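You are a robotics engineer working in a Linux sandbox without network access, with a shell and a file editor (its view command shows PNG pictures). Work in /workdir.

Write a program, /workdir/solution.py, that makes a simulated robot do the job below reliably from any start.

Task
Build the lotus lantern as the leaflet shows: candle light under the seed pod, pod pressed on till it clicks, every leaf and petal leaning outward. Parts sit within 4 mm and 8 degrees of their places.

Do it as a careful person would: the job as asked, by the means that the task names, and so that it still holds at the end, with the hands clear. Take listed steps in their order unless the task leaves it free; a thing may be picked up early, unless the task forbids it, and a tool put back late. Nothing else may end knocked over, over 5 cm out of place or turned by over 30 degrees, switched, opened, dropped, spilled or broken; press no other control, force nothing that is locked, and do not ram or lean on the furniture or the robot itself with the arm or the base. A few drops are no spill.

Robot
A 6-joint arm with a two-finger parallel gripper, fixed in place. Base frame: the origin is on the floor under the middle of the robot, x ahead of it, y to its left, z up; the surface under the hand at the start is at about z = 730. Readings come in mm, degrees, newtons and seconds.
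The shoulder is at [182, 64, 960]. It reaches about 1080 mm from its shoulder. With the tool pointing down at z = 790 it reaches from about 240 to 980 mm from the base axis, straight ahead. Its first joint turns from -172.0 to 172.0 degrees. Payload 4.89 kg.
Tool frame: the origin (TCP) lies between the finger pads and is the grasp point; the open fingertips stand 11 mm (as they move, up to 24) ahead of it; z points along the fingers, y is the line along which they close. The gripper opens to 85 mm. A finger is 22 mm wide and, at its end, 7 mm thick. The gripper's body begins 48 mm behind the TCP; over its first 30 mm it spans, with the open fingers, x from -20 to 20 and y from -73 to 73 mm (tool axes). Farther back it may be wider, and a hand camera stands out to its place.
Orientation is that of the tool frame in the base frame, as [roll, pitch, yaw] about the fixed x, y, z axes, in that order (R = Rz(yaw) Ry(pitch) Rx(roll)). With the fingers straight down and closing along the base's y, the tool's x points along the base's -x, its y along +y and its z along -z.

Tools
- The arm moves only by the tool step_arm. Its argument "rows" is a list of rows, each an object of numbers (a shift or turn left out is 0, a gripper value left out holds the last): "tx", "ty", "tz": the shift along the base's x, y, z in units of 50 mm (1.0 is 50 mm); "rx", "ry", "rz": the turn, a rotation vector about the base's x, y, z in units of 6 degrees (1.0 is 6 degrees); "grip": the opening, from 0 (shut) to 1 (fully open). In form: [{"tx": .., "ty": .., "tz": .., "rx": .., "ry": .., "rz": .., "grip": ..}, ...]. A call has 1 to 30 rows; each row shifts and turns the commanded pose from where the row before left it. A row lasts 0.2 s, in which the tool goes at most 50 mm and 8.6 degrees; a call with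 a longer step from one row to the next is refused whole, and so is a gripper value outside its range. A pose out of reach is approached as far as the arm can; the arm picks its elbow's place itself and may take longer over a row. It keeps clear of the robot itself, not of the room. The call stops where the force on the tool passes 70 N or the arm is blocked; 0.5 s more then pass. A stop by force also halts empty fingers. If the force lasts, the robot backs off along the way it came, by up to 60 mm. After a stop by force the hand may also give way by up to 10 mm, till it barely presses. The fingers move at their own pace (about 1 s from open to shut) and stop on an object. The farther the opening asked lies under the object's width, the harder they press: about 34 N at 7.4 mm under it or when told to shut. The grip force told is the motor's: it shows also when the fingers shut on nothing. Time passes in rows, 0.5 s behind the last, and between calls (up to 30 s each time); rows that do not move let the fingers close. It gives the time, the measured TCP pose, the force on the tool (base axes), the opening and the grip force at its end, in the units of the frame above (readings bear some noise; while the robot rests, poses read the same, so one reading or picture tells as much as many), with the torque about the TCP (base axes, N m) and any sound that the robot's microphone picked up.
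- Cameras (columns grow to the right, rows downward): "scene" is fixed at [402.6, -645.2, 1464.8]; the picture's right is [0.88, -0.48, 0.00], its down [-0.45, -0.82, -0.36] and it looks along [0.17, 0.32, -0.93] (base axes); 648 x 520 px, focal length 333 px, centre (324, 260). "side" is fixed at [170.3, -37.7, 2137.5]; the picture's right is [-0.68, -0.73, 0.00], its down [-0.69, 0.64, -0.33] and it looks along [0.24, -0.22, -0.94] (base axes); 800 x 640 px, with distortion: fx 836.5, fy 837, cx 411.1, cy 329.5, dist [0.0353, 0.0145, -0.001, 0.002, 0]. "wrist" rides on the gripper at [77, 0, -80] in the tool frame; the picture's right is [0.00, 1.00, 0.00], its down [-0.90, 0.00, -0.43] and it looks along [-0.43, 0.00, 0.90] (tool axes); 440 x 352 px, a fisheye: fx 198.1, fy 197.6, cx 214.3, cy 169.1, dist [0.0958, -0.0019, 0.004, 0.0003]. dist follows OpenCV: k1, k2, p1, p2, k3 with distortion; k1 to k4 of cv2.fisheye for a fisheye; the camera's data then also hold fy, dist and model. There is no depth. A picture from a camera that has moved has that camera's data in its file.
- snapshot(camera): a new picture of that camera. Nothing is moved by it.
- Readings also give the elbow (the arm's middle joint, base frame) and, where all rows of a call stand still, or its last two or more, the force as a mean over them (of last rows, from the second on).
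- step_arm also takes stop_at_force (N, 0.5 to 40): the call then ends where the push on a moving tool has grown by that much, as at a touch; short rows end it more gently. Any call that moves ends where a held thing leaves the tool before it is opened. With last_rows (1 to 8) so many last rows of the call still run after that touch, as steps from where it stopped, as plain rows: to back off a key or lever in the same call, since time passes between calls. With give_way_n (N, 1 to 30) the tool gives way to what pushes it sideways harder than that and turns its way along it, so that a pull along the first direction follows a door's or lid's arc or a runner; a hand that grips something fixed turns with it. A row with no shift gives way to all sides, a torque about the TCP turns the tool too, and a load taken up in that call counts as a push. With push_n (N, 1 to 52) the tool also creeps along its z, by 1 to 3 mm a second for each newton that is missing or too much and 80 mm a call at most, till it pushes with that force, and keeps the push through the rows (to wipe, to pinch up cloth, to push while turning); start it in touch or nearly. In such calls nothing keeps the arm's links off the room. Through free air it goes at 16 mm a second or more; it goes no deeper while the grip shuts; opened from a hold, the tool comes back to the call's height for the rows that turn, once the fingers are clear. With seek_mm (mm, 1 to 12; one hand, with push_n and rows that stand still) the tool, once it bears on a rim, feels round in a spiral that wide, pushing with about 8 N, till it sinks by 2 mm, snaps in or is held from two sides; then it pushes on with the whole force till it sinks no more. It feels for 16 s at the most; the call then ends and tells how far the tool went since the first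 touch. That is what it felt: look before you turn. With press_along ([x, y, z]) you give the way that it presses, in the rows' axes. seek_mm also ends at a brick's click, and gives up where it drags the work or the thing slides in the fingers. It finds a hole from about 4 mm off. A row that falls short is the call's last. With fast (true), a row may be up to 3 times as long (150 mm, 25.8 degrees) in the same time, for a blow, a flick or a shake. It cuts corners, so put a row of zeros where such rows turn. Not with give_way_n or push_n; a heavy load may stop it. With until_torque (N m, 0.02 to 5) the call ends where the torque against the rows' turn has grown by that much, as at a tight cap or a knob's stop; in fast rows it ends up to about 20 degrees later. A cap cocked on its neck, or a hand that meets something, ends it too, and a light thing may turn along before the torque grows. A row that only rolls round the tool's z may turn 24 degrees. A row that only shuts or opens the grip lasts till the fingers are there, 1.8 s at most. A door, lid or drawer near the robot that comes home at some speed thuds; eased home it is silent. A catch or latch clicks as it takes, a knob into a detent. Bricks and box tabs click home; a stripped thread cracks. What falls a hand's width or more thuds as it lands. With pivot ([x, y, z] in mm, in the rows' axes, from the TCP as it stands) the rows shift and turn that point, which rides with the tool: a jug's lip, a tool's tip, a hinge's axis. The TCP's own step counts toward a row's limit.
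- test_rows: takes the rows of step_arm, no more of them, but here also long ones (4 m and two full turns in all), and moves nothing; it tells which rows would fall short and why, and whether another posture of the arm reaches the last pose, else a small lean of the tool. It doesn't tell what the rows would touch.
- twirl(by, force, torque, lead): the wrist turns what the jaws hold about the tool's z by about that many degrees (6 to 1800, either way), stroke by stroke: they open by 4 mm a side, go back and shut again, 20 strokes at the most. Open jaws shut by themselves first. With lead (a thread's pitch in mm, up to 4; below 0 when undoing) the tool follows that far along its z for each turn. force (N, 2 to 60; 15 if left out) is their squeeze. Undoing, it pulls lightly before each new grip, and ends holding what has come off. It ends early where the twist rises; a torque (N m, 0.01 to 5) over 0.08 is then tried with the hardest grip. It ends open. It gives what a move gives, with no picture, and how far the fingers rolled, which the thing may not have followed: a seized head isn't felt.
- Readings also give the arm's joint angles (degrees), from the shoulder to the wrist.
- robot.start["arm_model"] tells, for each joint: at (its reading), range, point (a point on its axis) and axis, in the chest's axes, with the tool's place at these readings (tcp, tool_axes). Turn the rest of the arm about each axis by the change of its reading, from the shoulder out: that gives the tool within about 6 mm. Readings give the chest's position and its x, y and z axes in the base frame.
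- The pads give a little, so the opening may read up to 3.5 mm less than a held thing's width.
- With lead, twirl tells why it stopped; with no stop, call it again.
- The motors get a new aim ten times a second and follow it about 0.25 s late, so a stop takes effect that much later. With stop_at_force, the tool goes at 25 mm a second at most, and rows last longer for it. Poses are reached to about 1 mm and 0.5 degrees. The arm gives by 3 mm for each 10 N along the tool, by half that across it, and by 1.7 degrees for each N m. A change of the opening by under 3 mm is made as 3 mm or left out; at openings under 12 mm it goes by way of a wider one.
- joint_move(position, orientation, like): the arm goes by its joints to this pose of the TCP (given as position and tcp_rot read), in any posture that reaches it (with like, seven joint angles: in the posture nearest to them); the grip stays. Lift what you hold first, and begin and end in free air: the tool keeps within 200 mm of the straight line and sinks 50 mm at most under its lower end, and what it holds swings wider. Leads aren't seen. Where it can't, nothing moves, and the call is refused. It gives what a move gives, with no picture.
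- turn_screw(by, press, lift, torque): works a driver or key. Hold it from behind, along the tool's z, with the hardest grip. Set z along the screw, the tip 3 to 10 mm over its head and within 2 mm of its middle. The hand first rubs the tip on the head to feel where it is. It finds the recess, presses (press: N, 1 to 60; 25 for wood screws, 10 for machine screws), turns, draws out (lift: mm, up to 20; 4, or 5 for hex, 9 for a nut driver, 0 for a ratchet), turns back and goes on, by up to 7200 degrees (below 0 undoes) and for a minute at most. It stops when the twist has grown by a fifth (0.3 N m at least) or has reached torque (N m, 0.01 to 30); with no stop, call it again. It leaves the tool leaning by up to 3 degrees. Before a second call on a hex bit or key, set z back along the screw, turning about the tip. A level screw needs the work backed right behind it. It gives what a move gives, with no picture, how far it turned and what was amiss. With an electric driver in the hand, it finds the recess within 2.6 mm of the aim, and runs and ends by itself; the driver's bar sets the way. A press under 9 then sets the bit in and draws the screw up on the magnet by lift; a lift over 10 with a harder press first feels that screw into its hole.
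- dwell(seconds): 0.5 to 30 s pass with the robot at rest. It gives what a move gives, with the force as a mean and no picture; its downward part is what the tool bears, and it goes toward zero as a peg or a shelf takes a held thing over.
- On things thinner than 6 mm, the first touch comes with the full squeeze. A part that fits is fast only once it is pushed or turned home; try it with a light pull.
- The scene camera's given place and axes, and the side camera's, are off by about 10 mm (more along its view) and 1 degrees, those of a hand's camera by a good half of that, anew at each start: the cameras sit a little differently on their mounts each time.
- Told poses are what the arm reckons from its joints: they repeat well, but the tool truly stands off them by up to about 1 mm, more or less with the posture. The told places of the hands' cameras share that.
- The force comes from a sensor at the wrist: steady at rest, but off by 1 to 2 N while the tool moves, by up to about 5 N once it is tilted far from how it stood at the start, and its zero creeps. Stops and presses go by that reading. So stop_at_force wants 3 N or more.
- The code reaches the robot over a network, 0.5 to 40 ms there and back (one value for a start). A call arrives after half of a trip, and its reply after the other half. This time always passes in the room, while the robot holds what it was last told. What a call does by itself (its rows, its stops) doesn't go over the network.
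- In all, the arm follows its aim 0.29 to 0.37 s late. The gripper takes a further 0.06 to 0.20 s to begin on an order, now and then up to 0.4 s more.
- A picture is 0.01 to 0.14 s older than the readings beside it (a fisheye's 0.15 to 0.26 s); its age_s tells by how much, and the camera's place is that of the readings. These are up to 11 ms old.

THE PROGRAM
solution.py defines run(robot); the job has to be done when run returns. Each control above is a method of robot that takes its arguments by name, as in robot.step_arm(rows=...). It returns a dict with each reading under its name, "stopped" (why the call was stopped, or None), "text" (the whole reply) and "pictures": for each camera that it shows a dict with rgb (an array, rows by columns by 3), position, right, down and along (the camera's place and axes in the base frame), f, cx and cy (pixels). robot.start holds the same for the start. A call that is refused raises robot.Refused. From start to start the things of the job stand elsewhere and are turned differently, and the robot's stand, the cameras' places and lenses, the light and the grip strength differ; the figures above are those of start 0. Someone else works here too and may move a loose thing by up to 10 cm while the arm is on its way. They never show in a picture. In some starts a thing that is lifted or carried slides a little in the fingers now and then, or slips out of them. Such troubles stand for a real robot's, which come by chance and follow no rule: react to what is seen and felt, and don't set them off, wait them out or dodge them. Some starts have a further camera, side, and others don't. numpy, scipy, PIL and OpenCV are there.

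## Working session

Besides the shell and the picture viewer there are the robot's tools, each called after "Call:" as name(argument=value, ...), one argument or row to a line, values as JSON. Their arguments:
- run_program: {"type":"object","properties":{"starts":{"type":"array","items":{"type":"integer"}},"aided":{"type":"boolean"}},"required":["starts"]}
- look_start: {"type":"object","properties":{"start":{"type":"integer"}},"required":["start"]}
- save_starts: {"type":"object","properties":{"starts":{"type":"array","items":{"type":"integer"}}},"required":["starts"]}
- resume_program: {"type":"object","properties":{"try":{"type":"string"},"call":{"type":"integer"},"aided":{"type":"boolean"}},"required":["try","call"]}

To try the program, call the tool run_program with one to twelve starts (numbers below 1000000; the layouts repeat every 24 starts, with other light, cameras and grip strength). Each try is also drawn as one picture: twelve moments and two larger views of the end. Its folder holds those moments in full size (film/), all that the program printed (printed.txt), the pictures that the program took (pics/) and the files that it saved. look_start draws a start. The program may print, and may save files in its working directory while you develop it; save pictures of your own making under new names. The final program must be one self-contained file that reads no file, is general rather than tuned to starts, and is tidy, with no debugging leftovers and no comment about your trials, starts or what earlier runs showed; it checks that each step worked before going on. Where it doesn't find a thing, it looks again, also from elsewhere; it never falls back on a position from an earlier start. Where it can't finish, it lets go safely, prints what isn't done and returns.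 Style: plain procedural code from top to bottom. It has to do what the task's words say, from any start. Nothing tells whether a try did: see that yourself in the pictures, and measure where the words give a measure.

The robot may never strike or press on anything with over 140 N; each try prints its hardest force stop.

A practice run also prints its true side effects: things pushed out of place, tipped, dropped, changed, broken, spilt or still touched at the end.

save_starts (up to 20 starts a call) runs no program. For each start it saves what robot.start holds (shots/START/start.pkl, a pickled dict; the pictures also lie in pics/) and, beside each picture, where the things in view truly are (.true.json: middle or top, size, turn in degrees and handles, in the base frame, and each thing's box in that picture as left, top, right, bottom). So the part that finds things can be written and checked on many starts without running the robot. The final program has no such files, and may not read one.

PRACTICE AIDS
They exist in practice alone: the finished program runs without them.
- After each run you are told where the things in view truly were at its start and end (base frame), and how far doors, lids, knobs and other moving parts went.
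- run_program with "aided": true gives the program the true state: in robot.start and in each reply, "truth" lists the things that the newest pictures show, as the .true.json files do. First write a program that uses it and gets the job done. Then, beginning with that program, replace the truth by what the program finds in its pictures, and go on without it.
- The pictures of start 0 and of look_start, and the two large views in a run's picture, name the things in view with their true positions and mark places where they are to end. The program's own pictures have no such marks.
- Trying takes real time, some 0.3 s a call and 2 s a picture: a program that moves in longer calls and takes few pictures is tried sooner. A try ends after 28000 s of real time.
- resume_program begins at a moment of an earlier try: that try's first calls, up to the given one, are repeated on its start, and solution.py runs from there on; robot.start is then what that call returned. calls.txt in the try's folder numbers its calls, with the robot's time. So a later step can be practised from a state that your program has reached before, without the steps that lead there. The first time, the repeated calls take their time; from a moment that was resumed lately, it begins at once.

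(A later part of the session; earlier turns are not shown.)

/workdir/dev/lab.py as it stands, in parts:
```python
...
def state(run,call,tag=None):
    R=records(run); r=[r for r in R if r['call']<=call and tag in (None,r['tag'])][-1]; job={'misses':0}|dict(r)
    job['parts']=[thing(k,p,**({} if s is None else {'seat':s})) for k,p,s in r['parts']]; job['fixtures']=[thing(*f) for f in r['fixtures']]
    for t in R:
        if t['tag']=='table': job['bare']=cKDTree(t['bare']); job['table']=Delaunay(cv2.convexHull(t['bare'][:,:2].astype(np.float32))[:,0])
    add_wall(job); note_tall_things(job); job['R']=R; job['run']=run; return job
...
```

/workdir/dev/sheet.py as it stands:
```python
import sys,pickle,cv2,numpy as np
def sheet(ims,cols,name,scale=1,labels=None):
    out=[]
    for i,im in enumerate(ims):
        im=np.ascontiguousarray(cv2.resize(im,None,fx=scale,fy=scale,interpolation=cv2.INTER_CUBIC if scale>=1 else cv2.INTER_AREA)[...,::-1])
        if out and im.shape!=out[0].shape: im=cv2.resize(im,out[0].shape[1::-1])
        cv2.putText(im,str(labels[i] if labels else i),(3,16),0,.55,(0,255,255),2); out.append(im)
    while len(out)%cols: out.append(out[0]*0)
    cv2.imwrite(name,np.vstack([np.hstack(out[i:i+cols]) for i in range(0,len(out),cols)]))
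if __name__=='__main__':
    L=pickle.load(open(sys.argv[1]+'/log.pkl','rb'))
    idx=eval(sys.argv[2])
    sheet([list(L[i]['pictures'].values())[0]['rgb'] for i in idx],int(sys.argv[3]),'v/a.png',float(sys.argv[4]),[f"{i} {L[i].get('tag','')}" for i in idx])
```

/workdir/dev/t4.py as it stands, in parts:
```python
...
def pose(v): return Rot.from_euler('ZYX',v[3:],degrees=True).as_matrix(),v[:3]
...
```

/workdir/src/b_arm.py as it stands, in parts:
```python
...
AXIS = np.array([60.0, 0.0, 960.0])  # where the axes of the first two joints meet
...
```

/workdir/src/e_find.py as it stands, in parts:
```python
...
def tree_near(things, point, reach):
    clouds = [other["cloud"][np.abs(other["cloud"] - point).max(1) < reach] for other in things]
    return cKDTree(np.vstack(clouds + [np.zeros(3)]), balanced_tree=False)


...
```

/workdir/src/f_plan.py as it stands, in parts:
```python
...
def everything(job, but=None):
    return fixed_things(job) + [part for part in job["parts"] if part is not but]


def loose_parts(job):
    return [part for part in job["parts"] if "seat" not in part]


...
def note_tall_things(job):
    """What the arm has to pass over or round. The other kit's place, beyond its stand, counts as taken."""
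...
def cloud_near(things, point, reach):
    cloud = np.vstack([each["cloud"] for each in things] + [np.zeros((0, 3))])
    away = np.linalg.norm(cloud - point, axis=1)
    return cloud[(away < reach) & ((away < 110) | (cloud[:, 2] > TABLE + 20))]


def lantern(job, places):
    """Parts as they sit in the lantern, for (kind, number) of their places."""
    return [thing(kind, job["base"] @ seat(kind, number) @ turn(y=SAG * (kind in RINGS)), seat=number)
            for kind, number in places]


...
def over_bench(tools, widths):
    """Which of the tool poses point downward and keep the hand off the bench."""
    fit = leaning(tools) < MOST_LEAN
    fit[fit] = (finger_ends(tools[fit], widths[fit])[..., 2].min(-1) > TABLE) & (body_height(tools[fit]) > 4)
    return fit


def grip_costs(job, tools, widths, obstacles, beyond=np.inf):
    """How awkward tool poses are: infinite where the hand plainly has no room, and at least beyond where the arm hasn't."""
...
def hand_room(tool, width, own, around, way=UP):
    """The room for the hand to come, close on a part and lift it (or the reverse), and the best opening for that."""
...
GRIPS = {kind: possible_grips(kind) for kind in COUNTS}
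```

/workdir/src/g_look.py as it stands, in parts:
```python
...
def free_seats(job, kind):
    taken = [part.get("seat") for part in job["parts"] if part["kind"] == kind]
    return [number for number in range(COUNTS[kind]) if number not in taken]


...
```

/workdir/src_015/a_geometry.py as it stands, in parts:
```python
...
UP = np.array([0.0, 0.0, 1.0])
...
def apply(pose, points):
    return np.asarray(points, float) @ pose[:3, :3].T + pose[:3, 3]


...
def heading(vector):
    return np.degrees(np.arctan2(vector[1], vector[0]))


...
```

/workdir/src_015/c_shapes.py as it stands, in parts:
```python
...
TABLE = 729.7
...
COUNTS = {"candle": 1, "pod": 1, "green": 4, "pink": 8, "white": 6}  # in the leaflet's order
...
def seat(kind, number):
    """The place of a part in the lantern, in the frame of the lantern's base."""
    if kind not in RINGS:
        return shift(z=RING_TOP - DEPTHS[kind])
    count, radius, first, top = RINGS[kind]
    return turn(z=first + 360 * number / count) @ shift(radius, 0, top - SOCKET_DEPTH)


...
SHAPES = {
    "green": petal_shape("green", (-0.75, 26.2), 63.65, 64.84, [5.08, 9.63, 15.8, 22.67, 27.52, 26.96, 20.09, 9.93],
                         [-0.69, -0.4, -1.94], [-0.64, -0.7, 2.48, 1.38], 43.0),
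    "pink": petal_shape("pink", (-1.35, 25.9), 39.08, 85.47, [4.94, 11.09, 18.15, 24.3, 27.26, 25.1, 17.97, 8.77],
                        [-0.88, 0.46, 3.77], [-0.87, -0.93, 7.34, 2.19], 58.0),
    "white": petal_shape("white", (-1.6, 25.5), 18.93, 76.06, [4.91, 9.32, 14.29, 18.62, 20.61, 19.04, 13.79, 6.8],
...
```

```bash
cd /workdir; grep -h "FIT . *" runs/018_start307/out.txt | grep white | awk '{print $1,$4,$6}' | tr '\n' ';'; cat > dev/t63.py <<'EOF'
from lab import *
tt=lambda g: np.round(np.degrees(np.arctan2(g[:,0,2],-g[:,2,2])))+1000*(g[:,0,0]>0)
job=state('018_start307',2053,'task'); job['load']=None; p=loose_parts(job)[0]; print(free_seats(job,'white'),job['base'][:3,3],heading(job['base'][:3,3]-AXIS),heading(job['base'][:3,0]))
g,w,poor=GRIPS['white']['fit']; ok=over_bench(p['pose']@g,w); print('takeable',np.unique(tt(g[ok]))[:6],np.unique(tt(g[ok&(tt(g)>500)]))[:4], p['cloud'][:,2].min()-TABLE)
def look(job,n):
    job['parts']=lantern(job,[(k,i) for k in COUNTS for i in range(COUNTS[k]) if (k,i)!=('white',n)]); note_tall_things(job); A=everything(job); pose=job['base']@seat('white',n)
    T=pose@g[ok]; c=grip_costs(job,T,w[ok],tree_near(A,pose[:3,3],230)); I=np.flatnonzero(np.isfinite(c)); cl=cloud_near(A,pose[:3,3]+50*UP,210)
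    R=np.array([hand_room(T[i],w[0],apply(pose,SHAPES['white']['cloud']),cl)[0] for i in I]); t=tt(g[ok][I]); print(n,'head %.0f'%heading(pose[:3,0]),{int(u):round(float(R[t==u].max()),1) for u in np.unique(t) if R[t==u].max()>-.5})
for n in range(6): look(job,n)
EOF
python3 dev/t63.py
```

```text
1275 True (5,;1313 True (3,;1353 True (1,;1392 True (2,;1432 True (4,;1452 False (0,;1872 True (4,;1909 True (1,;1949 True (3,;1987 True (0,;2027 True (5,;[2] [ 732.27 -333.04  729.74] -26.35366726556706 -2.2355156094108732
takeable [ 4. 12. 20. 28. 36. 44.] [1036. 1044. 1052. 1060.] -0.3492027258271264
0 head 28 {4: 1.2, 12: 1.0, 20: 1.0, 1036: 0.5}
1 head 88 {4: 1.2, 12: 1.0, 20: 1.0, 1036: 0.5}
2 head 148 {1036: 0.5}
3 head -152 {4: 1.2, 12: 1.0, 20: 1.0, 1036: 0.5}
4 head -92 {4: 1.2, 12: 1.0, 20: 1.0, 1036: 0.5}
5 head -32 {4: 1.2, 12: 1.0, 20: 1.0}
```

```bash
cd /workdir; wc -l src/*.py; cat src/h_work.py
```

```text
   105 src/a_geometry.py
   102 src/b_arm.py
   189 src/c_shapes.py
   162 src/d_vision.py
   335 src/e_find.py
   477 src/f_plan.py
   284 src/g_look.py
   415 src/h_work.py
  2069 total


# ---------------------------------------------------------------- handling parts

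GUARD = 7.0  # a push that ends a careful move
SQUEEZE = 15.0  # how far under a part's width the fingers are told to shut
# Where to try, in turn, when a petal doesn't go in: outward and sideways.
SEARCH = ((0, 0), (2.2, 0), (-2.2, 0), (0, 2.2), (0, -2.2))


def holding(job):
    return job["width"] > job["opening"] + 3


def lower(job, goal, slow):
    """Moves to the goal, carefully for the last stretch. Tells whether it got there."""
    way = (job["aim"] - goal)[:3, 3]
    if np.linalg.norm(way) > slow and not move(job, shift(*slow * unit(way)) @ goal, 14):
        return False
    return move(job, goal, 2.5, stop_at_force=GUARD) or np.linalg.norm((job["tool"] - goal)[:3, 3]) < 2.5


def let_go(job, opening, way=UP):
    """Opens the fingers and draws them away from the part."""
    set_grip(job, opening)
    job["load"], way = None, way_off(job["aim"], way)
    clear = shift(*20 * way) @ job["aim"]
    send(job, line(job["aim"], clear, 5) + line(clear, shift(*(HOVER - 20) * way) @ clear, 14), rest=2)


def approach(job, part, plan):
    """Brings the hand over a part and looks once more. Gives the tool's pose at the part, or None if that has gone."""
    way = UP if plan["purpose"] == "push" else way_off(plan["tool"], plan["way"])
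    if not travel(job, shift(*HOVER * way) @ plan["tool"], plan["opening"]):
        return None
    seen = second_look(job, [look(job)], part, prior=np.diag([1.5, 1.5, 30, 30, 30, 1]))
    if seen["quality"] < 0.3:
        return plan["tool"] if seen["shown"] < 0.3 and part.get("merit", SURE) >= SURE else None
    return shift(*seen["centre"] - part["centre"]) @ plan["tool"]


def push(job, tool, path):
    """Sets the shut fingertips down beside a petal and moves them along a path, until they meet something heavier."""
    move(job, shift(z=14) @ tool, 14, rest=3)
    zero = job["force"]
    for height in (11, 8, 5.5, 3.5, 2, 1, 0):
        move(job, shift(z=height) @ tool, rest=2)
        load = job["force"][2] - zero[2]
        if load > 1.5:
            height += load / 3
            break
    if height < 4:
        for last, stop in zip(path, path[1:]):
            move(job, shift(*stop + height * UP) @ tool, 6, rest=2)
            if np.linalg.norm((job["force"] - zero)[:2]) > 1.6:
                break
        move(job, shift(*last - stop) @ job["aim"])
    move(job, shift(z=HOVER) @ job["aim"], 10, rest=2)


def take(job, part, plan, tool):
    """Picks a part up. Tells whether the hand holds it well enough for the purpose."""
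    fitting, way = plan["purpose"] == "fit", plan["way"]
    if lower(job, tool, 16):
        set_grip(job, plan["width"] - SQUEEZE)
        if holding(job) and abs(job["width"] - plan["width"]) < (3.5 if fitting else 0.25 * plan["width"]):
            job["load"] = part["kind"], inverse(job["tool"]) @ tool @ plan["held"]
            free = move(job, shift(*18 * way) @ tool, 3, stop_at_force=GUARD + 3)
            if free and move(job, shift(*HOVER * way) @ tool, 14, rest=2):
                if holding(job) and (see_load(job, look(job)) > 0.4 or not fitting or part["kind"] not in RINGS):
                    job["parts"] = [other for other in job["parts"] if other is not part]
                    note_tall_things(job)
                    return True
            if holding(job):
                lower(job, shift(*2 * way) @ tool, 40)
    let_go(job, plan["opening"], way)
    return False


def choose_rest(job, part):
    """Where to lay the held part, and the opening to let it go: on a free spot of the bench, or else back where it was."""
    for goals, extras in handy_poses(job, part):
        choice = choose_goal(job, goals, extras)
        if choice:
            return goals[choice[0]], choice[1]
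    return part["pose"], job["width"] + 10


def put_down(job, part):
    """Lays the held part down. Where the arm doesn't get to the chosen spot, it tries another."""
    for _ in range(3):
        goal, opening = choose_rest(job, part)
        there = travel(job, shift(z=HOVER) @ goal @ inverse(job["load"][1]))
        if there or not holding(job):
            break
        job["tried"].append(goal @ inverse(job["load"][1]))
    if holding(job):
        known, cloud = there and see_load(job, look(job), 0.15) > 0.4, SHAPES[part["kind"]]["cloud"]
        lowest = np.vstack([apply(job["aim"] @ job["load"][1], cloud), finger_ends(job["aim"], np.array(job["width"]))])[:, 2].min()
        lower(job, shift(z=apply(goal, cloud)[:, 2].min() + 1.5 - lowest) @ job["aim"], 10 if known else np.inf)
    if holding(job):
        job["parts"].append(thing(part["kind"], job["tool"] @ job["load"][1]))
        note_tall_things(job)
    let_go(job, opening)


def seat_poses(job, kind):
    """The free places for a kind of part in the lantern: their numbers and poses."""
    free = [(number, spin) for number in free_seats(job, kind) for spin in ([0] if kind in RINGS else range(0, 360, 30))]
    return [number for number, _ in free], np.array([job["base"] @ seat(kind, number) @ turn(z=spin) for number, spin in free])


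def held_back(job, way, zero):
    """Whether something holds the part back when the hand takes it a little that way."""
    start = job["aim"]
    for step in np.arange(1.0, 4.6, 0.7):
        move(job, shift(*step * way) @ start, rest=2)
        if (zero - job["force"]) @ way > 1.2:
            return move(job, start)
    move(job, start)
    return False


def tap_around(job, zero):
    """Taps a round part on the rim that it rests on, in a widening spiral. Tells whether it sank in."""
    start = shift(z=(job["force"][2] - zero[2] - 5) / 3.3) @ job["aim"]
    for count in range(1, 50):
        spot = shift(*apply(turn(z=137.5 * count), (0.42 * np.sqrt(count), 0, 0))) @ start
        if not send(job, [shift(z=3.5) @ job["aim"], shift(z=3.5) @ spot, shift(z=2.5) @ spot, spot], rest=3):
            break
        if job["force"][2] - zero[2] < 1.5:
            return True
    return False


def press_home(job, kind, home):
    """Feels the held part down into its place, step by step. Tells whether it is all the way in."""
    depth = DEPTHS[kind]
    move(job, shift(z=depth + 2.5) @ home, 4, rest=3)
    zero, height, aside, tapped = job["force"], depth + 2.0, np.zeros(2), False
    while True:
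        left, force = job["tool"][2, 3] - home[2, 3], job["force"] - zero
        clicked = kind == "pod" and ("snap" in job["text"] or "click" in job["text"])
        at_mouth, on_the_way, at_bottom = (7, 30, 30) if kind == "pod" else (3, 12, 5)
        if kind not in RINGS and abs(left - depth) < 3 and force[2] > at_mouth and not tapped:
            tapped = True
            if not tap_around(job, zero):
                return False
            *aside, height = (job["aim"] - home)[:3, 3]
        elif clicked or force[2] > (at_mouth if left > depth - 4 else on_the_way if left > 1.5 else at_bottom):
            break
        if left < -7 or height < -25 or not holding(job):
            return False
        height -= 2.6 if 4 < left < depth - 4 and force[2] < 4 else 1.3
        aside = aside + 0.08 * np.clip(force[:2], -6, 6) * (np.abs(force[:2]) > 1.5)
        move(job, shift(*aside, height) @ home, rest=2)
    move(job, shift(z=max(force[2] - 2, 0) / 3.5) @ job["aim"])
    if clicked or left > 3.5 or kind == "candle":
        return clicked or left < 3.5
    return held_back(job, UP if kind == "pod" else 0.5 * UP + (job["tool"] @ job["load"][1])[:3, 1], zero)


def insert(job, goal):
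    """Brings the held part to its place, looking before each try. Tells whether it is home."""
    kind, place = job["load"][0], inverse(job["base"]) @ goal

    def tool_at(height, x=0.0, y=0.0):
        return shift(z=height) @ job["base"] @ place @ shift(x, y) @ inverse(job["load"][1])

    for _ in range(3):
        if not travel(job, tool_at(HOVER)):
            return False
        view = look(job)
        if see_load(job, view, 0.22) < 0.3 and kind in RINGS:
            return False
        if track_base(job, [view]):
            break
        if not find_base_again(job):
            return False
    for x, y in SEARCH if kind in RINGS else SEARCH[:1]:
        over = tool_at(DEPTHS[kind] + 7)
        if arm_room(job, over) < 0 or not move(job, over, 10, rest=2):
            return False
        view = look(job)
        if kind in RINGS:
            see_load(job, view, 0.36 if kind == "white" else 0.15)
        track_base(job, [view])
        if press_home(job, kind, tool_at(0, x, y)):
            return True
        if not holding(job):
            return False
        move(job, shift(z=over[2, 3] - job["aim"][2, 3]) @ job["aim"], 4)
    return False


def fit_load(job, part):
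    """Puts the held part in a free place of the lantern, or else back on the bench. Tells whether it is in."""
    kind = part["kind"]
    numbers, goals = seat_poses(job, kind)
    # The places in line with the arm are the hardest to get at, so they are filled first.
    choice = choose_goal(job, goals, 2 - 2 * (goals[:, :3, 0] @ unit((job["base"][:3, 3] - AXIS) * (1, 1, 0))) ** 4)
    if choice and insert(job, goals[choice[0]]):
        let_go(job, choice[1])
        job["parts"] += lantern(job, [(kind, numbers[choice[0]])])
        note_tall_things(job)
        return True
    if choice:
        job["tried"].append(goals[choice[0]] @ inverse(job["load"][1]))
        move(job, shift(z=40) @ job["aim"], 8)
    if holding(job):
        put_down(job, part)
    job["load"] = None
    return False


def check_lantern(job):
    """Looks the lantern over; parts that are seen not to be in their places count as loose. Tells whether all are right."""
    middle = job["base"][:3, 3] + 60 * UP
    views = look_around(job, middle, 5, 0.6, 230)
    if not track_base(job, views):
        find_base_again(job)
    parts, right = loose_parts(job), True
    for part in job["parts"]:
        if "seat" in part:
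            seen = second_look(job, views, part, prior=np.diag([2, 2, 2, 1.5, 1.5, 1.5]))
            plain = seen["quality"] > (0.7 if part["kind"] == "candle" else 0.3)
            if seen["shown"] < 0.35 or (plain and sits_right(job, seen, part["seat"])):
                parts.append(part)
            else:
                right = False
                if seen["quality"] > 0.3:
                    parts.append(seen)
    job["parts"] = parts
    if not right or len(parts) < sum(COUNTS.values()):
        update_parts(job, views, middle, (240, 240))
    return right


# ---------------------------------------------------------------- the job

PATIENCE = 100  # how often parts may be handled without ending in the lantern


def in_the_way(job, part):
    """Whether a loose part lies where the finished lantern would cover it or make it hard to get at."""
    if "in the way" not in part:
        away = np.linalg.norm(part["cloud"][:, :2] - job["base"][:2, 3], axis=1).min()
        part["in the way"] = away < 135 or np.linalg.norm(part["centre"] - AXIS) > 1020
        if 135 <= away < 230:
            finished = lantern(job, [(kind, number) for kind in RINGS for number in range(COUNTS[kind])])
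            plan = choose_carry(job, part, fixed_things(job) + finished)
            part["in the way"] = not plan or plan["cost"] > 5
    return part["in the way"]


def choose_hold(job, part, its_turn):
    """The way to take a part: to fit it straight away if that goes well enough, else to lay it ready. None if neither goes."""
    around = everything(job, part)
    direct = its_turn and next(ways_out(job, part, around), None) is UP
    fit = choose_grip(job, part, "fit", seat_poses(job, part["kind"])[1], around, UP) if direct else None
    if fit and fit["cost"] < EASY:
        return fit
    carry = choose_carry(job, part, around)
    return fit if fit and (not carry or fit["cost"] < max(carry["cost"] + 4, EASY + 1.5)) else carry


def neighbours(job, part, lifted):
    """The parts that lie close to a part or hinder its best grip: loose ones, and seated ones of the kinds to be lifted."""
    alone = dict(job, parts=[each for each in job["parts"] if "seat" in each and each["kind"] not in lifted])
    note_tall_things(alone)
    plan, found = choose_carry(alone, part, everything(alone, part)), []
    for other in job["parts"]:
        if other is part or ("seat" in other and other["kind"] not in lifted):
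            continue
        room = spacing(part, other) - (8 if "seat" in other else 25)
        if plan:
            alone["tall"] = cKDTree(other["cloud"] * (other["cloud"][:, 2:] > TABLE + 25))
            room = min(room, hand_gap(plan["tool"], plan["opening"], other["cloud"]), arm_room(alone, plan["tool"]))
        if room < ROOM or covered(part["cloud"], [other], UP):
            found.append(other)
    return sorted(found, key=lambda other: "seat" in other)


def with_neighbours(job, group, lifted):
    """The parts of a group, and after them their neighbours."""
    yield from group
    known = [id(part) for part in group]
    for other in (other for part in group for other in neighbours(job, part, lifted)):
        if id(other) not in known:
            known.append(id(other))
            yield other


def make_do(job, tasks):
    """The best of parts and plans when none is easy: a push that helps, else the least poor grip, else any push. Or None."""
    poor, pushes = [task for task in tasks if task[1]], []
    for part, _ in tasks:
        plan = choose_push(job, part, everything(job, part))
        if plan and plan["gain"] > 0.3:
            return part, plan
        if plan:
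            pushes.append((part, plan))
    return min(poor, key=lambda task: task[1]["cost"], default=max(pushes, key=lambda task: task[1]["gain"], default=None))


def open_lantern(job, point):
    """The petal to take out of the lantern to get at a point, with its plan: of the ring fitted last, and near it. Or None."""
    for part in sorted(seated_petals(job), key=lambda part: (RINGS[part["kind"]][1], np.linalg.norm(part["centre"] - point))):
        plan = choose_carry(job, part, everything(job, part))
        if plan and plan["cost"] < 2 * EASY:
            return part, plan
    return None


def next_task(job, kind):
    """The part to handle next and the plan for it, or None: first what is in the way, then the step's own parts.

    Where none of them is easy to take, their neighbours are cleared away. What is caught in the lantern is dug out.
    """
    loose = sorted(loose_parts(job), key=lambda part: np.linalg.norm(part["centre"] - job["focus"]))
    clutter = [part for part in loose if kind in RINGS and in_the_way(job, part)]
    clutter += [part for part in seated_petals(job) if kind in RINGS and RINGS[part["kind"]][1] < RINGS[kind][1]]
    for group in (clutter, [part for part in loose if part["kind"] == kind]):
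        tasks = []
        for part in with_neighbours(job, group, [kind] if group is clutter else []):
            its_turn = part["kind"] == kind and (group is not clutter or all(other is part for other in clutter))
            plan = choose_hold(job, part, its_turn)
            if plan and plan["cost"] < EASY + 1 + (plan["purpose"] == "fit") + 0.7 * job["pushes"]:
                return part, plan
            tasks.append((part, plan))
        task = make_do(job, tasks)
        if group is clutter and seated_petals(job) and (not task or job["misses"] >= 3):
            caught = [part for part in group if any("seat" in other for other in neighbours(job, part, RINGS))]
            task = caught and open_lantern(job, caught[0]["centre"]) or task
        if task and (group is not clutter or task[1]["purpose"] != "push" or job["pushes"] < 8):
            return task
        for part in group:
            part["in the way"] = False
    return None


def do_task(job, part, plan):
    """Carries a plan out; unless the part went into the lantern, looks where it ended."""
    centre, pushing, count = SHAPES[part["kind"]]["centre"], plan["purpose"] == "push", len(job["parts"])
    tool, place = approach(job, part, plan), part["centre"]
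    taken = tool is not None and not pushing and take(job, part, plan, tool)
    job["pushes"] = job["pushes"] + 1 if pushing else 0
    job["misses"] = 0 if taken and "seat" not in part else job["misses"] + 1
    if tool is not None and pushing:
        push(job, tool, plan["path"])
        job["tried"].append(part["pose"])
        place = apply(plan["end"], centre)
    elif taken:
        if plan["purpose"] == "carry":
            put_down(job, part)
        elif fit_load(job, part):
            return
        place = apply(job["tool"] @ plan["held"], centre)
        place[2] = TABLE + (60 if np.linalg.norm(place[:2] - job["base"][:2, 3]) < 120 else 10)
    job["tried"].append(plan["tool"])
    inspect(job, place)
    if (taken and plan["purpose"] == "fit") or "seat" in part or on_lantern(job, part):
        check_lantern(job)
    if len(job["parts"]) < count and np.linalg.norm(place - job["base"][:3, 3]) < 220:
        job["lost"] = place


def search_lantern(job, point):
    """Takes petals out of the lantern until a part shows that was lost near a point and is nowhere on the bench."""
    count = len(job["parts"])
    while len(job["parts"]) == count and len(job["tried"]) < PATIENCE and (task := open_lantern(job, point)):
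        do_task(job, *task)


def build(job):
    """Works through the leaflet's steps, checking the lantern after each. Tells whether it is finished."""
    checked, surveys, total = [], 0, sum(COUNTS.values())
    expected = total
    for _ in range(300):
        checked = [kind for kind in checked if not free_seats(job, kind)]
        kind = next((kind for kind in COUNTS if kind not in checked), None)
        if kind is None or len(job["tried"]) > PATIENCE or surveys > 9:
            return kind is None
        if not free_seats(job, kind):
            if check_lantern(job):
                checked.append(kind)
            continue
        task = next_task(job, kind) if len(job["parts"]) >= expected else None
        if task is None:
            surveys += 1
            survey(job, 60 * (surveys % 3))
            if len(job["parts"]) == expected < total and "lost" in job:
                search_lantern(job, job.pop("lost"))
        expected = len(job["parts"])
        if task and job["fresh"] and np.linalg.norm(task[0]["centre"] - job["focus"]) < 60:
            job["fresh"] = False
            do_task(job, *task)
        elif task:
            inspect(job, task[0]["centre"])
    return False


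def run(robot):
    job = {"robot": robot, "load": None, "fixtures": [], "parts": [], "tried": [], "pushes": 0, "misses": 0,
           "fresh": False, "opening": 85.0, "floor": HIGH_FLOOR, "tall": cKDTree(np.zeros((1, 3)))}
    take_reading(job, robot.start)
    job["aim"], job["focus"] = job["tool"], job["tool"][:3, 3]
    job["eye"] = inverse(job["tool"]) @ make_view(robot.start["pictures"]["wrist"])["pose"]
    if not get_bearings(job):
        print("Not done: the lantern's base wasn't found.")
    elif build(job):
        print("The lantern is built.")
    else:
        missing = [f"{len(free_seats(job, kind))} {kind}" for kind in COUNTS if free_seats(job, kind)]
        print("Not done. Parts still to be fitted:", ", ".join(missing))
```

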